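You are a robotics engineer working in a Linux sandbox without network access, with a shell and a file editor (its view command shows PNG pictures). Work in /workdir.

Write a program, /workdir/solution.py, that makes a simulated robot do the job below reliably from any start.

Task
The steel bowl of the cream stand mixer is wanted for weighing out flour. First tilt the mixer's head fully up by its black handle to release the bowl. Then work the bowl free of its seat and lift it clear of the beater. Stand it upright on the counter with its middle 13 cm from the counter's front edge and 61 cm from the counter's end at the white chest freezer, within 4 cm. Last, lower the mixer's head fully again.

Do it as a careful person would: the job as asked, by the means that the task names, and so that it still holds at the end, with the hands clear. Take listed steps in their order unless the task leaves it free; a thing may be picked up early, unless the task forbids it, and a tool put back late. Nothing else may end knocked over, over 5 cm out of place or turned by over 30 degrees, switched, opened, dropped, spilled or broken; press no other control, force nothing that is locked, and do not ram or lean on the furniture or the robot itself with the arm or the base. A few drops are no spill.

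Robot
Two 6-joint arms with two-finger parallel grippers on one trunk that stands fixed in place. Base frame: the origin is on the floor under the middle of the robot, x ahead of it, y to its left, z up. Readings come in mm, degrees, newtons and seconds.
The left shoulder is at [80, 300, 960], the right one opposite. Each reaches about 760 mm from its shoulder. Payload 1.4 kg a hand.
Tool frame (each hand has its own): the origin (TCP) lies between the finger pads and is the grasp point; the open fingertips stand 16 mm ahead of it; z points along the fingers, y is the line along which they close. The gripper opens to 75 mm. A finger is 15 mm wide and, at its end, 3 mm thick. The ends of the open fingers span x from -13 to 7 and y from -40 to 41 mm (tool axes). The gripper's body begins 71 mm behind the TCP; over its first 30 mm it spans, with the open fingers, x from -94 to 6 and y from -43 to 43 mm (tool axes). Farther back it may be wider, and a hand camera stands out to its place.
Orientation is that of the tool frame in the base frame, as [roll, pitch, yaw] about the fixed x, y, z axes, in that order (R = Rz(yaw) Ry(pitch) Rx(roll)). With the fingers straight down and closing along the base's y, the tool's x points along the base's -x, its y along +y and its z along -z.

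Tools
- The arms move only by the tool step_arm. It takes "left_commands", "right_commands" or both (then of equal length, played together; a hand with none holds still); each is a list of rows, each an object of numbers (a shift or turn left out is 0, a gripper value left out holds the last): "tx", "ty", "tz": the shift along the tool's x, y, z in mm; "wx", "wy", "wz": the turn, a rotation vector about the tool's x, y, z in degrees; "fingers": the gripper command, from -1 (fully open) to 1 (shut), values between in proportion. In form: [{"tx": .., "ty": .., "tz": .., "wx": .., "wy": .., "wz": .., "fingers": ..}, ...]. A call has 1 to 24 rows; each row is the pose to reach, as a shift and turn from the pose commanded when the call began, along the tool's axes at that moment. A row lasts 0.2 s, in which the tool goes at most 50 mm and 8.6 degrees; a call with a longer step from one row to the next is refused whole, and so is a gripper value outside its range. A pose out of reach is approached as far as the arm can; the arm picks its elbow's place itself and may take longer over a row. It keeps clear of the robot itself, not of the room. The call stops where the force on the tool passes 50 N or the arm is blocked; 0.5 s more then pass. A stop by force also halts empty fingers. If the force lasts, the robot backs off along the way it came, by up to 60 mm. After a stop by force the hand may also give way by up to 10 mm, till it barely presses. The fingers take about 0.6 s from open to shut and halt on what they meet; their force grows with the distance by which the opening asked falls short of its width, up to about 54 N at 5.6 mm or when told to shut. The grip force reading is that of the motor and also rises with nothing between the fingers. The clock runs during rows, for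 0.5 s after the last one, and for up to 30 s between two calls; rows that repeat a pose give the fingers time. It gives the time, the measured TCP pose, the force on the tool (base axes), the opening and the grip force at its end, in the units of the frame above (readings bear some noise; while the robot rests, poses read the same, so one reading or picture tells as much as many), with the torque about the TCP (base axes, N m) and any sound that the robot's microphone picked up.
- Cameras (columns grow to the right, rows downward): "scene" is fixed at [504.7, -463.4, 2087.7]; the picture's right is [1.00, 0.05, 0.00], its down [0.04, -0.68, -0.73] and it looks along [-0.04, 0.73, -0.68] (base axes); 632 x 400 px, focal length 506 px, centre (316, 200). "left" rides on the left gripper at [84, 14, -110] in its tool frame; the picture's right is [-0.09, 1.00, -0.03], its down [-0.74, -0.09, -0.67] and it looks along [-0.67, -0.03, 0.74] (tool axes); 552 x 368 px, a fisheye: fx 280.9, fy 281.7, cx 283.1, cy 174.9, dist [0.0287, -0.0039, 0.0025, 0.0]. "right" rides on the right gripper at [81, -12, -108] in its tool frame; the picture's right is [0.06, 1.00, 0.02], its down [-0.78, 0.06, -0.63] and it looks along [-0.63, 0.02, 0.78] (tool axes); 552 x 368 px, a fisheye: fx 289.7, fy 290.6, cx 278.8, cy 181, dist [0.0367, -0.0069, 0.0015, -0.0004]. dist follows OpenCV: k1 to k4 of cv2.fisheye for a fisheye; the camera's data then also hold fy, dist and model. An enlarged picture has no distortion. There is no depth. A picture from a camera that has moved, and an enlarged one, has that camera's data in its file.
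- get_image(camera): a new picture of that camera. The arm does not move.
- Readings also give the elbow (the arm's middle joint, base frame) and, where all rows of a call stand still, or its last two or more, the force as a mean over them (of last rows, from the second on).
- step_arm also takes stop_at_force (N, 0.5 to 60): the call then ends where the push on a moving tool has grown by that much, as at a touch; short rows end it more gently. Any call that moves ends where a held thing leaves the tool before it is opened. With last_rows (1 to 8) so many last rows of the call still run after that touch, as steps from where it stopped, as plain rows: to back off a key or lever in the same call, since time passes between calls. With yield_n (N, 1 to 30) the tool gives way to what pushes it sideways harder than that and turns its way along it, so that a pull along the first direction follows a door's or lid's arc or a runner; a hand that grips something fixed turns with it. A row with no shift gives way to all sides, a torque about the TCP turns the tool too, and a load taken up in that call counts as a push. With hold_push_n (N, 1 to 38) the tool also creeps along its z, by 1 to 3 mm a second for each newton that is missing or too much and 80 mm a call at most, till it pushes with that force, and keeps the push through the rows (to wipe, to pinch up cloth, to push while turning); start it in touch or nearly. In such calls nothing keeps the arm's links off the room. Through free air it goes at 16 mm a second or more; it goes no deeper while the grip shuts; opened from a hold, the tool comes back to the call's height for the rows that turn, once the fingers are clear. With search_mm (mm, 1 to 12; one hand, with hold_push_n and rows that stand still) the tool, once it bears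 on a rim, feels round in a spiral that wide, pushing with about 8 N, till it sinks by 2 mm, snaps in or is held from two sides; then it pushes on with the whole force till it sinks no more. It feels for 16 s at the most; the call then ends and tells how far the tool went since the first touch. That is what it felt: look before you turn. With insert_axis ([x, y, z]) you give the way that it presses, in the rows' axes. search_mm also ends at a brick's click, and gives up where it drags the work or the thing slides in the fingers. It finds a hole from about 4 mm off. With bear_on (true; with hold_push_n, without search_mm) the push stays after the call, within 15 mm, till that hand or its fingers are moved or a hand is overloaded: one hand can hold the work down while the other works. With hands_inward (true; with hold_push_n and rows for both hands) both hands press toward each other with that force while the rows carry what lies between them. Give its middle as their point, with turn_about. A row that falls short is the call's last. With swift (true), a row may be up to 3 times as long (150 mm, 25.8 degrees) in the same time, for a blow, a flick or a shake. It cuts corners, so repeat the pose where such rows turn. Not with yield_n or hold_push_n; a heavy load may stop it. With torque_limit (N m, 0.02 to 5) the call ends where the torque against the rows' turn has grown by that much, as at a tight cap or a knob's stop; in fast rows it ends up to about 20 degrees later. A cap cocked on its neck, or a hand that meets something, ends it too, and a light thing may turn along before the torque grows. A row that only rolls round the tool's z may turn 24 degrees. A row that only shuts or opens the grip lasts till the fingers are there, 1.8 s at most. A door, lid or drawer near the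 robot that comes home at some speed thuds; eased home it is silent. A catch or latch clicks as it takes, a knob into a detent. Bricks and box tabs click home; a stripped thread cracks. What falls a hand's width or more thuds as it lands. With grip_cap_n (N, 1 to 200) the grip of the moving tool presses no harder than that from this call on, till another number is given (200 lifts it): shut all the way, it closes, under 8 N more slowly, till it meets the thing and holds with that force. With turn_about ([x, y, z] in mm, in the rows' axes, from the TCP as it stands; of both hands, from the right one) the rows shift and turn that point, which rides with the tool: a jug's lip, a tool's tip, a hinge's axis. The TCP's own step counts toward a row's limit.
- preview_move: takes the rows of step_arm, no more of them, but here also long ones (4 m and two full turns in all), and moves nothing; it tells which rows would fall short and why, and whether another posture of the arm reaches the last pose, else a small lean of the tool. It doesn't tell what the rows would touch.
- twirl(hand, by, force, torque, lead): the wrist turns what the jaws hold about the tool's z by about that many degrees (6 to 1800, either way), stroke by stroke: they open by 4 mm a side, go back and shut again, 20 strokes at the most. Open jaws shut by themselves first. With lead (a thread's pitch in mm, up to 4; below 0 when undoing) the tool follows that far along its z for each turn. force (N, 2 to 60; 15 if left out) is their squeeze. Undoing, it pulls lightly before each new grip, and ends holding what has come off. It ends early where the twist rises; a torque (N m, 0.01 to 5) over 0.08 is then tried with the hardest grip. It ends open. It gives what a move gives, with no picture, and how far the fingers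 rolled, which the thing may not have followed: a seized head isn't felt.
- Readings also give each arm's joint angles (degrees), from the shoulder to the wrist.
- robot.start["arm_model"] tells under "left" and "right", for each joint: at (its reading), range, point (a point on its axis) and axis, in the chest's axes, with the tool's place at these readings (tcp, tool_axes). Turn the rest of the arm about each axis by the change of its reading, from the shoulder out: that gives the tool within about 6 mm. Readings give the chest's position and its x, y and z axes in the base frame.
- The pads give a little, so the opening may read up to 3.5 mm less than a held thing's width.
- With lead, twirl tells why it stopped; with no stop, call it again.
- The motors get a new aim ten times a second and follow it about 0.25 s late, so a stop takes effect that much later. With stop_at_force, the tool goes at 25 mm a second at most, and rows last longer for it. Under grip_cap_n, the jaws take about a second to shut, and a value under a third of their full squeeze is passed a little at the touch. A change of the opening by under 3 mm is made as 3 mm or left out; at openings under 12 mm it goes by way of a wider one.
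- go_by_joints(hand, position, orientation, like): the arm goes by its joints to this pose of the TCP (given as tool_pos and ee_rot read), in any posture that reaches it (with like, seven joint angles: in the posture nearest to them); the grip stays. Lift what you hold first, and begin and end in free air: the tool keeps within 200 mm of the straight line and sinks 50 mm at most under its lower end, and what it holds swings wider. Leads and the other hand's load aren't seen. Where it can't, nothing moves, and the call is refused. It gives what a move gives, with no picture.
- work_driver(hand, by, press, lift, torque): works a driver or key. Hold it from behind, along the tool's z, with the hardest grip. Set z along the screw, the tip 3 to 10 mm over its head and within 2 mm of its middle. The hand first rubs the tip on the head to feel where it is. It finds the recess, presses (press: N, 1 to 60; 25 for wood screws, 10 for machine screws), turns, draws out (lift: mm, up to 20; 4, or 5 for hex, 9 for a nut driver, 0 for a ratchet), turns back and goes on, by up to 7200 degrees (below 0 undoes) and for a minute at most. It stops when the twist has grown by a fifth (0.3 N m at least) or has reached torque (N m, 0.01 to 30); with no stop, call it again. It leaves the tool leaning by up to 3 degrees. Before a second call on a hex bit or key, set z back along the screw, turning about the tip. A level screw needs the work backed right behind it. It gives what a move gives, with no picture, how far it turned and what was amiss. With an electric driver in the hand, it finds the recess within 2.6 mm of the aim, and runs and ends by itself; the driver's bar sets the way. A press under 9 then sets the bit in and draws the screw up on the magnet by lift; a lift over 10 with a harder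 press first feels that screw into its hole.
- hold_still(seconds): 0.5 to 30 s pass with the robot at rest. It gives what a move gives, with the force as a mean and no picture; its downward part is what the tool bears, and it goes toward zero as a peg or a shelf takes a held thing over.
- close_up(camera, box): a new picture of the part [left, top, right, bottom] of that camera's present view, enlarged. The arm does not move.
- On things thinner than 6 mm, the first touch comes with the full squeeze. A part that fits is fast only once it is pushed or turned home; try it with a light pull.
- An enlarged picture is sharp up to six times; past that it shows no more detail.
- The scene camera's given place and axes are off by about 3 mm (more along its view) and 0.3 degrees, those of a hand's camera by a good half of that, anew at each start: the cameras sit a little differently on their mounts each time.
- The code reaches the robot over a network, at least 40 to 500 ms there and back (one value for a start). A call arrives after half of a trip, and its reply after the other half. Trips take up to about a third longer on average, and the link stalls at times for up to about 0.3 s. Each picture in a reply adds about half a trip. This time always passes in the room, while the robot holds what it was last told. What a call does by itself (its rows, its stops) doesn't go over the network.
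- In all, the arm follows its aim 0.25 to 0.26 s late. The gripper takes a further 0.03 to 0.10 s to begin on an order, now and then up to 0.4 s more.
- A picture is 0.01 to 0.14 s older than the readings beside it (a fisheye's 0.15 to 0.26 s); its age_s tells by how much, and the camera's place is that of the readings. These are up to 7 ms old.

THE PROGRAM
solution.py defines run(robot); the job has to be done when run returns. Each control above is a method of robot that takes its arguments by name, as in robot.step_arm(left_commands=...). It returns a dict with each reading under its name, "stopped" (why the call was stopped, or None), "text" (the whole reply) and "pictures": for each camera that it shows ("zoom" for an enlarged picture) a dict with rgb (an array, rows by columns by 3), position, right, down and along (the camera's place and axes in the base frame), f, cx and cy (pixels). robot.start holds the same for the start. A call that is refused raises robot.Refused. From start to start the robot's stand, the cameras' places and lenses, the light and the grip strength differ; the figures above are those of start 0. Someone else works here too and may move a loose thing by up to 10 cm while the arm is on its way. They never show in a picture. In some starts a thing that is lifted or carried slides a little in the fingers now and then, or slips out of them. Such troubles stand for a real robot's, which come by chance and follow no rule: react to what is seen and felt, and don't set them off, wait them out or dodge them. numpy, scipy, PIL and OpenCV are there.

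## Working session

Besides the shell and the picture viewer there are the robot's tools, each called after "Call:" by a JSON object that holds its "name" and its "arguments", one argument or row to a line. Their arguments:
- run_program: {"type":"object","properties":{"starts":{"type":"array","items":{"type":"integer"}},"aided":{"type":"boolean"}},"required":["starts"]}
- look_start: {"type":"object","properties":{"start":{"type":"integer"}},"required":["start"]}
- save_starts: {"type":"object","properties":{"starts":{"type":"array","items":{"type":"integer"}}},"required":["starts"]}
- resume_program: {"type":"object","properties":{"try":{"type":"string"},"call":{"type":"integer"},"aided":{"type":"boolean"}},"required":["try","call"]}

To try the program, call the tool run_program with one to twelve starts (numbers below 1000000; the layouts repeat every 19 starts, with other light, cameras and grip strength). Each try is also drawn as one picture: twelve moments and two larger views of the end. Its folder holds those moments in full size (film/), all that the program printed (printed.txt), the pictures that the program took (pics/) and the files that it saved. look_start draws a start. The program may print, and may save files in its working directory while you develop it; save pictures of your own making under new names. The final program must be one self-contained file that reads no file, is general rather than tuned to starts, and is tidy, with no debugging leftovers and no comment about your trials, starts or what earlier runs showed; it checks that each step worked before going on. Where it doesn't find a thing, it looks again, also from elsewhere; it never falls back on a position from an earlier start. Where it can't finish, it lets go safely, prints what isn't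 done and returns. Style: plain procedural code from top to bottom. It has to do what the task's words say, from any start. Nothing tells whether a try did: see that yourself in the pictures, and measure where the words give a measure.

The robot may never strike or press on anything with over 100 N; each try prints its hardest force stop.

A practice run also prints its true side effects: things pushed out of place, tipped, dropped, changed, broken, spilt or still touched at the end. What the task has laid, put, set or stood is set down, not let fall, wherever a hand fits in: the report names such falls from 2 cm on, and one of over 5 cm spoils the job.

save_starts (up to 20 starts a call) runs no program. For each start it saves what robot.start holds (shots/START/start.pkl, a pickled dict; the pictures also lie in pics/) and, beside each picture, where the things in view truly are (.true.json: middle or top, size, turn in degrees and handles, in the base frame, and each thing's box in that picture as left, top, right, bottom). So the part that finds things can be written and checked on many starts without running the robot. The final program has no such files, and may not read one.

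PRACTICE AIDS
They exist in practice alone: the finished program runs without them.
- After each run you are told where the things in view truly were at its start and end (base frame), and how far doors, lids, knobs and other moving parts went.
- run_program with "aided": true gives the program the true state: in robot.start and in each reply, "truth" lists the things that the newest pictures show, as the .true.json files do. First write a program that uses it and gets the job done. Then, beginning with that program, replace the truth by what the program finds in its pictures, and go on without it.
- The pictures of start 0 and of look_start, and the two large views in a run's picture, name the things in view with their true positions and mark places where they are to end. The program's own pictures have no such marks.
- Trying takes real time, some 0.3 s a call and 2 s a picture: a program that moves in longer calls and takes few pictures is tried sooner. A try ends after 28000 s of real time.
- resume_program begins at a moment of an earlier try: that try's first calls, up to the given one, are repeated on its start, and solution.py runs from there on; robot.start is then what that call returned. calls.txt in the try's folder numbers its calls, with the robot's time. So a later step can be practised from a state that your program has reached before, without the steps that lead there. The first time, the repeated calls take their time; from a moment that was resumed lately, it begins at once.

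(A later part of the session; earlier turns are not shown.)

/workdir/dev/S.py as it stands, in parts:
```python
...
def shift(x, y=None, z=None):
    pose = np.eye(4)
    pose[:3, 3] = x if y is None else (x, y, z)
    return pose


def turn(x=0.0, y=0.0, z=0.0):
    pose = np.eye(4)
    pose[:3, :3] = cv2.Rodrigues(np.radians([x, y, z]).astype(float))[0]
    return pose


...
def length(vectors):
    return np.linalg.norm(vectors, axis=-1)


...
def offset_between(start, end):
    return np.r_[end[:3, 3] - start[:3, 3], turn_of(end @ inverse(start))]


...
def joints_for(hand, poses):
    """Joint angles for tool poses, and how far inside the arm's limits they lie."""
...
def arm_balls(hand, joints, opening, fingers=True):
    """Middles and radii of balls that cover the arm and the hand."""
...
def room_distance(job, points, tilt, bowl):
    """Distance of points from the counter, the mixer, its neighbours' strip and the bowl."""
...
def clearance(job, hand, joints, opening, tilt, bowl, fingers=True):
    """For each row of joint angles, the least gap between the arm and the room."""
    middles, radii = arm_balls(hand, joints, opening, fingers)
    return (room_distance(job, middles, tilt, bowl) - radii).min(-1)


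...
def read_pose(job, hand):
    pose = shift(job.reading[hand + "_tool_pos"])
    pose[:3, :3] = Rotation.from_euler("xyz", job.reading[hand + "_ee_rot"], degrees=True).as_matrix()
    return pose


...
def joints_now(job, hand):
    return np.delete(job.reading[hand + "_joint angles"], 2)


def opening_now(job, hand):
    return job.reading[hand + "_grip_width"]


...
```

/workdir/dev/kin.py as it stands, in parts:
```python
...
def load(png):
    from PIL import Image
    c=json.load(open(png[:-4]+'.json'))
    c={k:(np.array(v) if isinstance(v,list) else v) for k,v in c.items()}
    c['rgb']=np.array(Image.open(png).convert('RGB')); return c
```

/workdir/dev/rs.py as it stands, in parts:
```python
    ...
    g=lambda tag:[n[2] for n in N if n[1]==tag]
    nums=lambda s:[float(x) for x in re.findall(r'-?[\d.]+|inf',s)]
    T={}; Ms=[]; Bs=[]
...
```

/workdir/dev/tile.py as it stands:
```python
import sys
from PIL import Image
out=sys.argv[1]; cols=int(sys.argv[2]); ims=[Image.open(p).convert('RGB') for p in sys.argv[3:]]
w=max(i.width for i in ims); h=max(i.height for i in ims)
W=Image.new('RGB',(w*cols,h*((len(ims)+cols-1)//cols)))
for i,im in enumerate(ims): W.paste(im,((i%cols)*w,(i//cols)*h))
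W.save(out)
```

View /workdir/runs/017_start40/film.png

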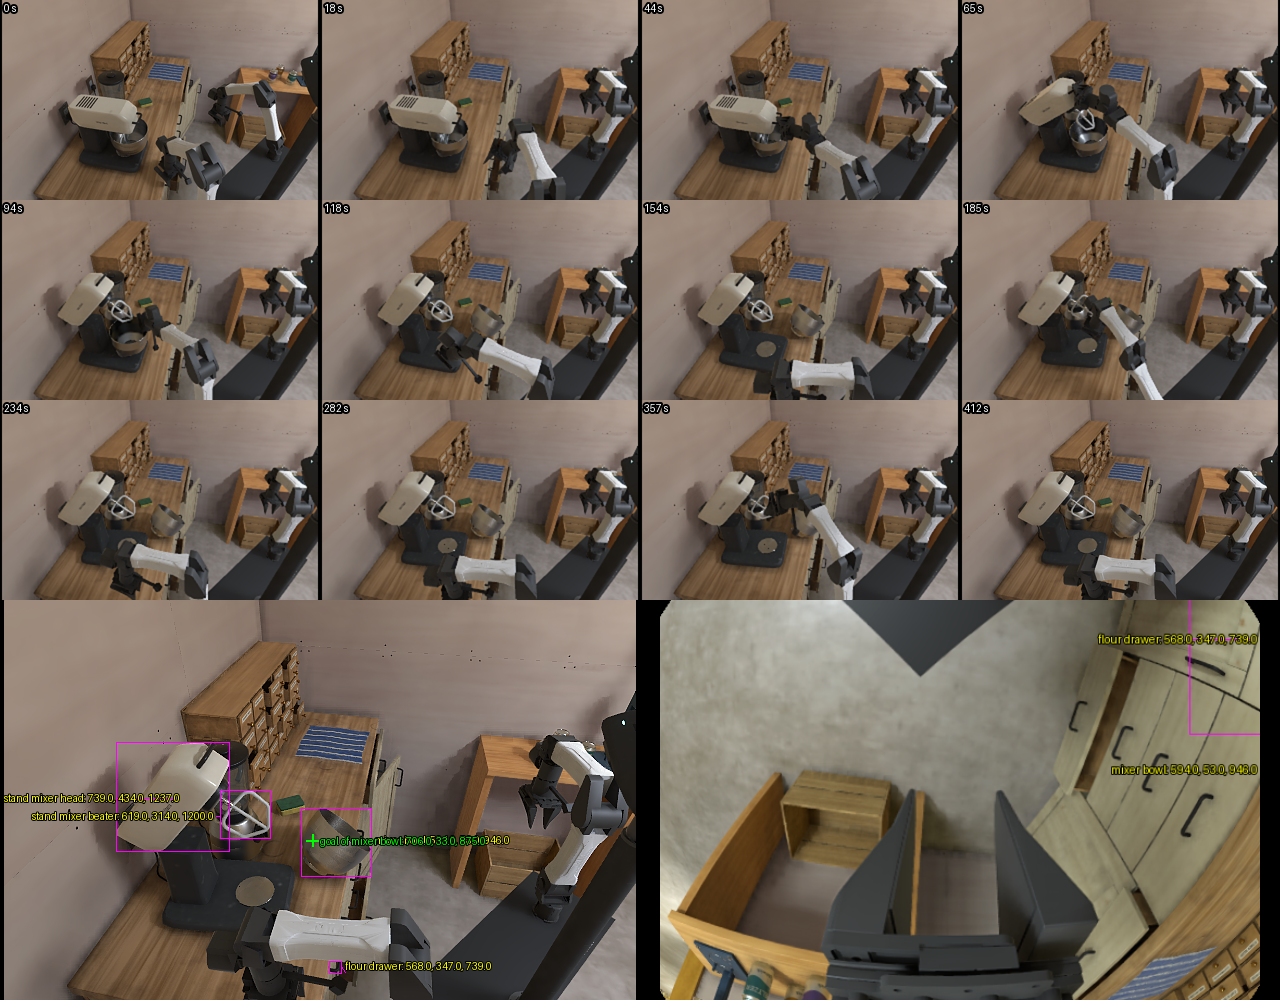

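```bash
cd /workdir/dev && cat > t32.py <<'E'
from vis import *
d=sys.argv[1]
L=pickle.load(open(d+'/log.pkl','rb')); last=None
for i,(n,k,r,j) in enumerate(L):
    T={t['name']:t for t in r.get('truth') or []}
    b=T.get('stand mixer beater',{}).get('now')
    if n=='step_arm' and int(sys.argv[3])>i>int(sys.argv[2]):
        job=SimpleNamespace(reading=r,**j); h=[a for a in k if 'commands' in a][0].split('_')[0]
        m,rad=arm_balls(h,joints_now(job,h),opening_now(job,h)); dist=room_distance(job,m[0],job.tilt,None)-rad
        P=[job.aim[h]@shift(w['tx'],w['ty'],w['tz'])@turn(w['wx'],w['wy'],w['wz']) for w in k[h+'_commands']]; q,mg=joints_for(h,P); g=clearance(job,h,q,40,job.tilt,None)
        print(i+1,h[0],len(P),b,T.get('stand mixer head',{}).get('centre'),'gap %.0f ball %d'%(dist.min(),dist.argmin()),'q',joints_now(job,h).round(0),'cmd',q[-1].round(0),'way gap %.0f@%d marg %.0f'%(g.min(),g.argmin(),mg.min()))
E
python t32.py ../runs/017_start40 15 70
```

```text
17 l 24 None [736.0, 440.0, 1237.0] gap 141 ball 11 q [-45.  -5.  98.  88.  90.  -0.] cmd [ -4.  -8.  88.  51. 116.  -2.] way gap 111@23 marg 0
18 l 24 0.0 [736.0, 440.0, 1237.0] gap 60 ball 9 q [-9. 14. 63. 77. 90. 31.] cmd [ 32.  10.  75.  32. 132.   1.] way gap 94@5 marg 38
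19 l 15 0.0 [736.0, 440.0, 1237.0] gap 46 ball 4 q [  9.  29.  42.  88. 104.  30.] cmd [ 46.  28.  73.  21. 153. -15.] way gap 133@0 marg 25
21 l 24 0.0 [736.0, 440.0, 1237.0] gap 103 ball 26 q [-19.  15.  83.  88.  70.  32.] cmd [-12.  15.  65.  85.  94.  17.] way gap 40@13 marg 0
22 l 20 0.0 [736.0, 440.0, 1237.0] gap 115 ball 10 q [-27.   8.  96.  88.  70.  29.] cmd [-45.  -5.  98.  87.  90.  -0.] way gap 90@0 marg 1
26 l 24 -36.2 [736.0, 440.0, 1237.0] gap -30 ball 26 q [-3. 33. 50. 74. 90. 34.] cmd [ -2.   1.  93.  55. 105.  12.] way gap 84@19 marg -1
27 l 24 -52.5 [739.0, 434.0, 1237.0] gap -28 ball 26 q [ 2. 50. 19. 90. 95. 38.] cmd [ 35.   9.  77.  31. 129.  16.] way gap 77@2 marg 34
28 l 20 -50.4 [739.0, 434.0, 1237.0] gap -26 ball 22 q [ 2. 50. 20. 89. 99. 36.] cmd [ 49.  30.  76.  15. 164. -11.] way gap 138@18 marg 14
31 l 24 -62.7 [739.0, 434.0, 1237.0] gap -19 ball 14 q [-28.  50.  74.  70.  24.  14.] cmd [-8. 31. 44. 85. 94. 20.] way gap -27@11 marg -1
32 l 24 -62.7 [739.0, 434.0, 1237.0] gap 2 ball 10 q [-40.  38.  97.  65.  27. -12.] cmd [-41.  -2.  93.  87.  91.   3.] way gap 25@0 marg 1
33 l 24 -62.7 [739.0, 434.0, 1237.0] gap 119 ball 10 q [-41.   5.  94.  87.  84.   1.] cmd [-44.   1.  98.  84.  81.  -2.] way gap 0@0 marg 4
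34 l 5 -62.7 [739.0, 434.0, 1237.0] gap 125 ball 10 q [-41.   3.  94.  87.  87.   1.] cmd [-45.  -5.  98.  87.  90.   0.] way gap 123@0 marg 1
38 l 24 -62.7 [739.0, 434.0, 1237.0] gap 54 ball 5 q [ -4.   4.  80.  54. 107.  -2.] cmd [ -2.  -4.  86.  52. 113.  -2.] way gap 86@23 marg 1
39 l 24 -62.7 [739.0, 434.0, 1237.0] gap 138 ball 10 q [ 31.  17.  63.  37. 125.   3.] cmd [ 34.  13.  74.  31. 133.  -1.] way gap 83@5 marg 37
40 l 13 -62.7 [739.0, 434.0, 1237.0] gap 137 ball 35 q [ 44.  30.  61.  31. 146. -11.] cmd [ 46.  28.  73.  21. 153. -15.] way gap 140@11 marg 25
43 l 2 -62.7 [739.0, 434.0, 1237.0] gap 137 ball 35 q [ 44.  31.  64.  26. 151. -12.] cmd [ 46.  27.  77.  13. 158. -19.] way gap 140@0 marg 20
44 l 2 -62.7 [739.0, 434.0, 1237.0] gap 138 ball 35 q [ 44.  30.  64.  25. 152. -14.] cmd [ 47.  25.  77.  12. 159. -22.] way gap 142@0 marg 19
45 l 2 -62.7 [739.0, 434.0, 1237.0] gap 139 ball 35 q [ 44.  28.  64.  24. 152. -15.] cmd [ 47.  24.  77.  12. 158. -22.] way gap 142@0 marg 20
46 l 24 -62.7 [739.0, 434.0, 1237.0] gap 31 ball 5 q [  5.  15.  64.  64. 127.  -5.] cmd [  7.   8.  73.  62. 134.  -4.] way gap 45@14 marg 26
47 l 24 -62.7 [739.0, 434.0, 1237.0] gap 129 ball 11 q [-32.  11.  83.  81.  93.  -1.] cmd [-34.   2.  89.  80.  97.  -1.] way gap 57@3 marg 8
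48 l 8 -62.7 [739.0, 434.0, 1237.0] gap 128 ball 10 q [-40.   6.  91.  87.  87.   1.] cmd [-45.  -3.  96.  88.  89.   0.] way gap 145@6 marg -0
52 l 24 -62.7 [739.0, 434.0, 1237.0] gap 43 ball 5 q [ -3.   6.  78.  52. 107.  -2.] cmd [ -2.  -2.  84.  52. 113.  -2.] way gap 80@23 marg 1
53 l 24 -62.7 [739.0, 434.0, 1237.0] gap 145 ball 10 q [ 32.  18.  64.  35. 126.   2.] cmd [ 34.  14.  71.  31. 133.  -0.] way gap 76@5 marg 37
54 l 13 -62.7 [739.0, 434.0, 1237.0] gap 137 ball 35 q [ 44.  30.  64.  27. 146. -12.] cmd [ 45.  29.  71.  22. 152. -15.] way gap 139@11 marg 26
57 l 2 -62.7 [739.0, 434.0, 1237.0] gap 137 ball 35 q [ 45.  30.  70.  22. 154. -14.] cmd [ 46.  27.  77.  17. 160. -16.] way gap 140@0 marg 18
58 l 2 -62.7 [739.0, 434.0, 1237.0] gap 138 ball 35 q [ 45.  29.  70.  21. 154. -14.] cmd [ 46.  26.  77.  16. 159. -17.] way gap 141@0 marg 19
59 l 2 -62.7 [739.0, 434.0, 1237.0] gap 139 ball 35 q [ 45.  29.  70.  22. 153. -14.] cmd [ 46.  26.  77.  17. 158. -17.] way gap 141@0 marg 20
60 l 12 -62.7 [739.0, 434.0, 1237.0] gap 135 ball 35 q [ 36.  33.  72.   9. 146. -21.] cmd [ 36.  30.  81.   1. 150. -26.] way gap 131@11 marg 20
61 l 2 -62.7 [739.0, 434.0, 1237.0] gap 135 ball 35 q [ 36.  33.  72.   7. 144. -23.] cmd [ 36.  30.  81.  -2. 149. -28.] way gap 131@1 marg 29
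62 l 2 -62.7 [739.0, 434.0, 1237.0] gap 135 ball 35 q [ 36.  33.  72.   7. 144. -23.] cmd [ 36.  30.  81.  -2. 149. -28.] way gap 131@0 marg 29
63 l 2 -62.7 [739.0, 434.0, 1237.0] gap 134 ball 35 q [ 36.  34.  72.   6. 144. -23.] cmd [ 36.  30.  81.  -2. 149. -28.] way gap 131@0 marg 29
64 l 3 -62.7 [739.0, 434.0, 1237.0] gap 134 ball 35 q [ 36.  34.  69.   6. 144. -23.] cmd [ 36.  31.  78.  -2. 149. -28.] way gap 137@0 marg 29
65 l 9 -62.7 [739.0, 434.0, 1237.0] gap 138 ball 35 q [ 44.  29.  68.  18. 151. -17.] cmd [ 45.  26.  75.  12. 157. -21.] way gap 138@0 marg 21
66 l 24 -62.7 [739.0, 434.0, 1237.0] gap 23 ball 5 q [  4.  15.  64.  55. 123.  -8.] cmd [  5.   8.  71.  54. 129.  -8.] way gap 47@23 marg 27
67 l 24 -62.7 [739.0, 434.0, 1237.0] gap 128 ball 11 q [-34.   9.  86.  79.  95.  -0.] cmd [-38.  -0.  91.  80.  97.  -1.] way gap 39@1 marg 8
68 l 7 -62.7 [739.0, 434.0, 1237.0] gap 127 ball 10 q [-40.   5.  92.  87.  87.   2.] cmd [-45.  -4.  96.  88.  89.   1.] way gap 145@5 marg 0
```

```bash
cd /workdir && python dev/tile.py /tmp/t.png 3 runs/017_start40/n020_bowl.jpg runs/017_start40/n029_bowl.jpg runs/017_start40/n030_hand.jpg runs/017_start40/film/07*.png runs/018_start30/n015_sought.jpg runs/018_start30/n019_sought.jpg
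```

```text
(no output)
```

View /tmp/t.png

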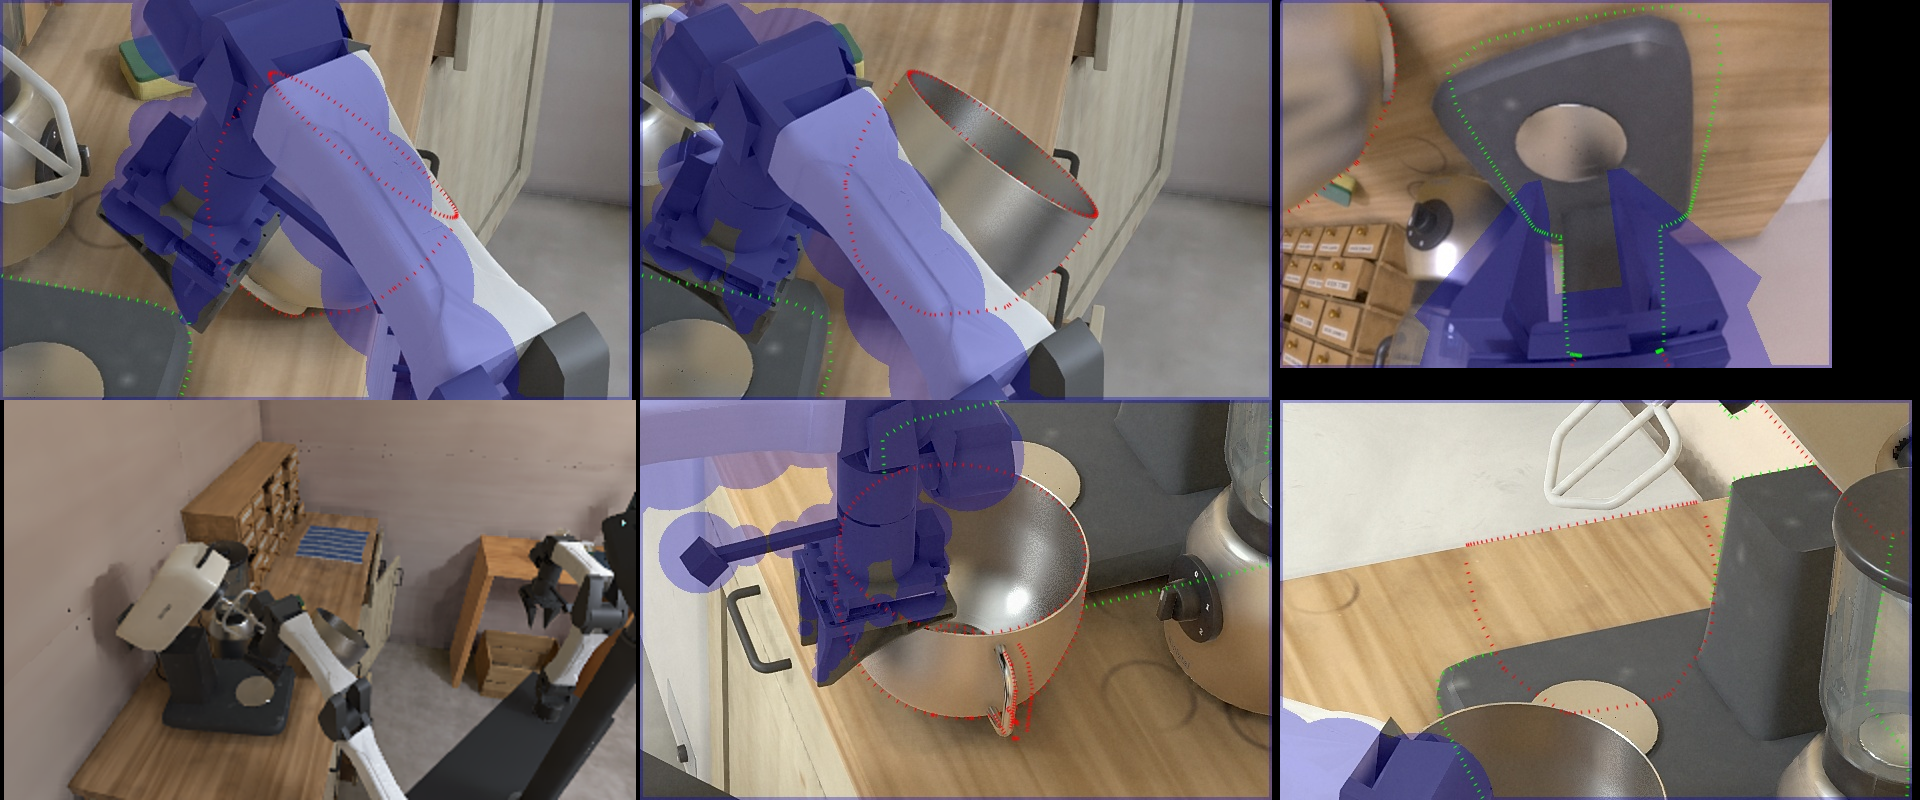

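```bash
cd /workdir/dev && cat > t35.py <<'E'
from vis import *
import re,collections
std=re.compile(r'^(clock|left_|right_|chest|left joints|right joints)')
L=pickle.load(open('../runs/017_start40/log.pkl','rb'))
for i in (12,13,17,18,19,21,26,27,60,61):
    n,k,r,j=L[i-1]; print(i,r.get('clock'),[l[:400] for l in r['text'].split('\n') if not std.match(l)],r.get('left_ft_force'),[a for a in r if not std.match(a)])
C=collections.Counter()
for d in sorted(glob.glob('../runs/0*')):
    if not os.path.exists(d+'/log.pkl'): continue
    try:
      for i,x in enumerate(pickle.load(open(d+'/log.pkl','rb'))):
        if x[0]=='step_arm':
            for l in x[2]['text'].split('\n'):
                if not std.match(l): C[re.sub(r'-?[\d.]+','#',l)[:260]]+=1
    except Exception as e: pass
for k,v in C.most_common(12): print(v,k)
E
python t35.py
```

```text
12 149.7 [] [-0.4, -1.1, -1.6] ['stopped', 'text', 'truth']
13 154.3 [] [-0.9, -2.0, -1.7] ['stopped', 'text', 'truth']
17 159.7 ['left hand out of reach, approached as far as the arm can: row 1 (row 1: joint 4 at its end (1 is at the shoulder); short by 3.0 mm and 1.0 degrees)'] [-0.4, -2.5, -1.6] ['stopped', 'text', 'left hand out of reach, approached as far as the arm can', 'truth']
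18 165.1 [] [-5.2, 0.3, -5.1] ['stopped', 'text', 'truth']
19 167.9 ['left hand out of reach, approached as far as the arm can: row 11 (row 11: joint 4 at its end (1 is at the shoulder); short by 10.0 mm and 2.0 degrees)'] [-4.0, 1.7, -3.6] ['stopped', 'text', 'left hand out of reach, approached as far as the arm can', 'truth']
21 170.3 ['left hand out of reach, approached as far as the arm can: row 7 (row 7: joint 4 at its end (1 is at the shoulder); short by 11.0 mm and 4.0 degrees)'] [3.7, 1.3, 1.3] ['stopped', 'text', 'left hand out of reach, approached as far as the arm can', 'truth']
26 181.8 ['the left forearm leant on something, up to 17 N'] [1.6, 0.1, 0.2] ['stopped', 'text', 'the left forearm leant on something, up to 17 N', 'truth']
27 183.6 ["left hand out of reach, approached as far as the arm can: row 6 (row 6: the arm can't take that pose from this posture; short by 10.0 mm and 1.0 degrees)", 'the left forearm leant on something, up to 7 N'] [-4.8, 1.4, -12.1] ['stopped', 'text', 'left hand out of reach, approached as far as the arm can', 'the left forearm leant on something, up to 7 N', 'truth']
60 261.7 ['stops so far: 1, the hardest at 50 N'] [-3.0, 2.6, 0.2] ['stopped', 'text', 'stops so far', 'truth']
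61 262.7 ['stops so far: 1, the hardest at 50 N'] [-1.0, 1.4, 0.5] ['stopped', 'text', 'stops so far', 'truth']
65 stops so far: #, the hardest at # N
26 heard: click
14 left hand out of reach, approached as far as the arm can: row # (row #: joint # at its end (# is at the shoulder); short by # mm and # degrees)
8 right hand out of reach, approached as far as the arm can: row # (row #: joint # at its end (# is at the shoulder); short by # mm and # degrees)
3 the left forearm leant on something, up to # N
2 left hand out of reach, approached as far as the arm can: row # (row #: the arm can't take that pose from this posture; short by # mm and # degrees)
1 stopped in row # (left hand): the held thing left the tool; the commanded pose is now the measured one
1 heard: thud, thud
1 stopped in row # (left hand): the force on the tool passed its limit at # N (the readings are from after the stop); the commanded pose is now the measured one
```

```bash
cd /workdir/dev; cat > t35.py <<'E'
from vis import *
import re,collections
clicks=[]
for d in sorted(glob.glob('../runs/0*')):
    if not os.path.exists(d+'/notes.txt'): continue
    L=pickle.load(open(d+'/log.pkl','rb')); N=[l.split(' || ')[0].strip().split(' ',2) for l in open(d+'/notes.txt')]; t0=0
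    for i,(n,k,r,j) in enumerate(L):
        if n!='step_arm': continue
        prev=[x for x in N if int(x[0])<=i+1]; prev=prev[-1] if prev else ['','','']
        h=[a for a in k if 'commands' in a][0].split('_')[0]
        for key in r:
            if 'out of reach' in key:
                P=[j['aim'][h]@shift(w['tx'],w['ty'],w['tz'])@turn(w['wx'],w['wy'],w['wz']) for w in k[h+'_commands']]; q,mg=joints_for(h,P)
                row=int(r[key].split()[1].strip(',')); here=read_pose(SimpleNamespace(reading=r),h)
                print(d[8:],i+1,prev[1],'rows',len(P),r[key][:7],r[key][-32:],'dt %.1f'%(r['clock']-t0),'nearest row',np.argmin([length(offset_between(p,here)) for p in P])+1,'q',q[row-1].round(0))
        if 'heard' in r: clicks.append('%s:%s:%s'%(d[9:11]+d[17:],prev[1],prev[2][:4]))
        t0=r['clock']
print(' '.join(clicks))
E
python t35.py; python -c "
import pickle;s=pickle.load(open('/workdir/shots/0/start.pkl','rb'));print([j['range'] for j in s['arm_model']['left']['joints']] if 'joints' in s['arm_model']['left'] else s['arm_model']['left'].keys())"
```

```text
010_start10 91 above rows 23 row 21  short by 3.0 mm and 3.0 degrees) dt 4.9 nearest row 20 q [-39. -12.  98.  89.  90. -37.]
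010_start18 91 above rows 14 row 12  short by 9.0 mm and 3.0 degrees) dt 2.9 nearest row 11 q [-40. -11.  95.  90.  87. -42.]
010_start19 102 above rows 17 row 16  short by 3.0 mm and 1.0 degrees) dt 4.1 nearest row 15 q [-35.  -8.  98.  89.  90. -36.]
011_start18 106 above rows 16 row 12  short by 5.0 mm and 1.0 degrees) dt 3.0 nearest row 11 q [-88.  -4.  91.  89.  87.  -5.]
012_start12 103 above rows 23 row 19  short by 3.0 mm and 1.0 degrees) dt 4.5 nearest row 18 q [-50.  -9.  94.  89.  86.  -4.]
012_start21 60 bowl rows 17 row 16  short by 5.0 mm and 1.0 degrees) dt 3.9 nearest row 15 q [-44.  -5.  97.  89.  90.   1.]
012_start6 112 above rows 22 row 20  short by 4.0 mm and 1.0 degrees) dt 4.6 nearest row 19 q [-50.  -7.  96.  89.  87.  -2.]
012_start9 71 carry rows 9 row 8 ( short by 6.0 mm and 1.0 degrees) dt 2.2 nearest row 7 q [-43.   2.  95.  89.  93.   4.]
012_start9 93 plan rows 17 row 16  hort by 12.0 mm and 3.0 degrees) dt 3.9 nearest row 15 q [-46.  -5.  97.  89.  87.  -2.]
013_start20 59 drop rows 17 row 16  hort by 13.0 mm and 4.0 degrees) dt 4.1 nearest row 15 q [-44.  -4.  96.  89.  89.   0.]
013_start23 65 drop rows 10 row 8 ( hort by 11.0 mm and 4.0 degrees) dt 2.3 nearest row 7 q [-46.  -2.  93.  90.  88.   0.]
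013_start30 56 drop rows 11 row 10  hort by 10.0 mm and 3.0 degrees) dt 2.7 nearest row 9 q [-86.  -3.  96.  89.  91.   0.]
013_start37 65 drop rows 8 row 6 ( short by 8.0 mm and 3.0 degrees) dt 1.8 nearest row 5 q [-45.  -6.  94.  89.  85.  -4.]
015_start20 40 plan rows 17 row 15  hort by 10.0 mm and 2.0 degrees) dt 4.0 nearest row 14 q [-42.   1.  91.  89.  91.   2.]
015_start20 77 above rows 19 row 18  short by 5.0 mm and 2.0 degrees) dt 4.5 nearest row 18 q [-45.  -4.  94.  89.  89.  -1.]
016_start37 89 above rows 16 row 13  hort by 11.0 mm and 4.0 degrees) dt 3.2 nearest row 12 q [-87.  -3.  89.  90.  88.  -6.]
017_start40 17 carry rows 24 row 1 ( short by 3.0 mm and 1.0 degrees) dt 5.4 nearest row 1 q [-45.  -5.  98.  88.  90.  -0.]
017_start40 19 carry rows 15 row 11  hort by 10.0 mm and 2.0 degrees) dt 2.8 nearest row 1 q [ 43.  24.  73.  24. 148. -12.]
017_start40 21 bowl rows 24 row 7 ( hort by 11.0 mm and 4.0 degrees) dt 2.4 nearest row 24 q [ 19.  26.  50.  79. 117.  28.]
017_start40 22 bowl rows 20 row 6 ( hort by 11.0 mm and 2.0 degrees) dt 1.8 nearest row 7 q [-24.   9.  75.  85.  91.  13.]
017_start40 27 carry rows 24 row 6 ( hort by 10.0 mm and 1.0 degrees) dt 1.8 nearest row 6 q [  9.   0.  88.  48. 109.  16.]
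017_start40 28 carry rows 20 row 3 ( short by 6.0 mm and 2.0 degrees) dt 1.2 nearest row 4 q [ 37.  12.  76.  29. 134.  12.]
017_start40 34 !! rows 5 row 2 ( hort by 11.0 mm and 2.0 degrees) dt 1.0 nearest row 1 q [-45.  -2.  98.  85.  85.  -1.]
017_start40 48 hand rows 8 row 7 ( short by 7.0 mm and 2.0 degrees) dt 2.1 nearest row 4 q [-45.  -3.  96.  88.  89.   0.]
091:swing:-0.6 094:swing:-0.0 1010:swing:0.14 1014:swing:-0.7 1018:swing:-0.0 1019:swing:-0.2 102:swing:0.36 1026:swing:0.17 107:swing:-0.1 1113:swing:-0.4 1114:swing:-0.6 1118:swing:0.11 1126:swing:0.26 1211:swing:-0.2 1212:swing:0.42 1215:swing:0.38 1216:swing:0.26 1217:swing:0.13 1226:swing:0.11 123:swing:-1.5 125:swing:0.24 126:swing:0.27 128:swing:0.02 129:swing:0.40 1322:drop:0.48 1520:swing:-0.0 1637:swing:0.40
dict_keys(['at', 'range', 'point', 'axis', 'slides', 'tcp', 'tool_axes'])
```

```bash
cd /workdir/dev && cat > t36.py <<'E'
from vis import *
for d in sorted(glob.glob('../runs/01[02]*')):
    L=pickle.load(open(d+'/log.pkl','rb')); N=[l.replace('||','').split() for l in open(d+'/notes.txt')]
    c=[i+1 for i,x in enumerate(L) if 'heard' in x[2]]
    sw=[n for n in N if n[1]=='swing']
    if not c or 'click' not in L[c[0]-1][2]['heard']: continue
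    up=[n for n in sw if float(n[8])>1.5][0]
    print(d[9:],'break %s'%up[3],' '.join('%s%s/%s/%.0f'%('*'*(int(n[0]) in c),n[2],n[8],float(n[3])) for n in sw[-7:]))
print(pickle.load(open('/workdir/shots/0/start.pkl','rb'))['arm_model']['left']['range'])
E
python t36.py
```

```text
10_start10 break 3.3 38.3/38.5/13 33.3/33.5/12 25.5/25.5/10 12.5/12.5/7 0.91/1.0/4 *0.14/-0.0/6 -0.20/-0.0/9
10_start14 break 14.6 36.6/37.2/8 28.4/29.1/8 17.2/17.8/8 8.4/9.0/7 *-0.77/-0.0/4 -0.42/-0.0/8 -0.93/-0.0/10
10_start18 break 6.1 36.3/36.5/13 30.1/30.3/13 20.6/20.8/11 8.0/8.2/9 *-0.02/-0.0/7 -0.30/-0.0/10 -1.25/-0.0/12
10_start19 break 4.6 34.7/35.3/11 27.3/27.9/10 16.6/17.1/10 6.6/7.0/8 *-0.25/-0.0/7 -0.70/-0.0/10 -1.23/-0.0/13
10_start2 break 2.50 35.3/35.4/7 26.7/26.6/7 13.3/13.1/6 4.5/4.2/4 *0.36/-0.0/5 0.20/-0.0/8 -0.19/-0.0/11
10_start26 break 4.8 36.8/37.0/10 30.5/30.7/9 21.0/21.3/8 8.9/9.0/7 *0.17/0.0/5 -0.10/-0.0/8 -0.49/-0.0/10
10_start7 break 4.7 33.1/33.2/12 24.9/25.1/11 12.4/12.7/10 3.2/3.3/8 *-0.15/-0.0/9 -0.63/-0.0/12 -1.38/-0.0/14
12_start11 break 12.8 25.6/26.1/9 18.7/19.1/8 11.1/11.4/7 *-0.20/0.0/3 -0.06/-0.0/6 -0.23/-0.0/9 -0.50/-0.0/11
12_start12 break 14.0 23.1/23.2/10 16.7/16.8/9 9.6/9.6/8 *0.42/0.2/5 0.25/-0.0/8 0.03/-0.0/10 -0.51/-0.0/13
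12_start15 break 13.3 20.4/20.3/8 13.5/13.4/7 6.0/5.8/6 *0.38/-0.0/4 0.29/-0.0/7 0.07/-0.0/10 -0.36/-0.0/13
12_start16 break 11.7 23.2/23.4/10 16.4/16.6/9 8.7/8.7/8 *0.26/0.0/5 0.16/-0.0/8 -0.07/-0.0/11 -0.46/-0.0/14
12_start17 break 11.3 17.3/17.7/9 10.7/11.0/8 3.4/3.3/7 *0.13/-0.0/6 0.07/-0.0/9 -0.18/-0.0/12 -0.46/-0.0/14
12_start26 break 11.7 20.6/20.8/10 13.4/13.5/9 5.3/5.4/7 *0.11/-0.0/6 0.08/-0.0/9 -0.24/-0.0/11 -0.58/-0.0/14
12_start3 break 17.5 24.1/25.3/15 17.1/18.5/14 9.7/11.1/13 *-1.50/-0.0/9 -0.95/-0.0/12 -1.22/-0.0/14 -1.77/-0.0/17
12_start5 break 12.1 20.5/20.6/8 13.6/13.6/8 5.8/5.6/6 *0.24/-0.0/5 0.18/-0.0/8 0.01/-0.0/10 -0.45/-0.0/13
12_start6 break 13.7 23.4/23.9/11 16.8/17.4/10 9.9/10.3/10 *0.27/0.4/7 -0.19/-0.0/9 -0.58/-0.0/12 -0.87/-0.0/15
12_start8 break 16.8 22.1/22.7/12 15.5/16.0/11 8.6/9.0/10 *0.02/-0.0/8 -0.02/-0.0/10 -0.42/-0.0/13 -0.65/-0.0/16
12_start9 break 11.7 17.0/17.1/11 10.4/10.3/10 *0.40/0.5/8 0.31/-0.0/10 -0.08/-0.0/13 -0.96/-0.0/14 -1.05/-0.0/16
[[-148.0, 173.0], [-88.0, 118.0], [0.0, 0.0], [2.0, 175.0], [-88.0, 88.0], [2.0, 178.0], [-118.0, 118.0]]
```

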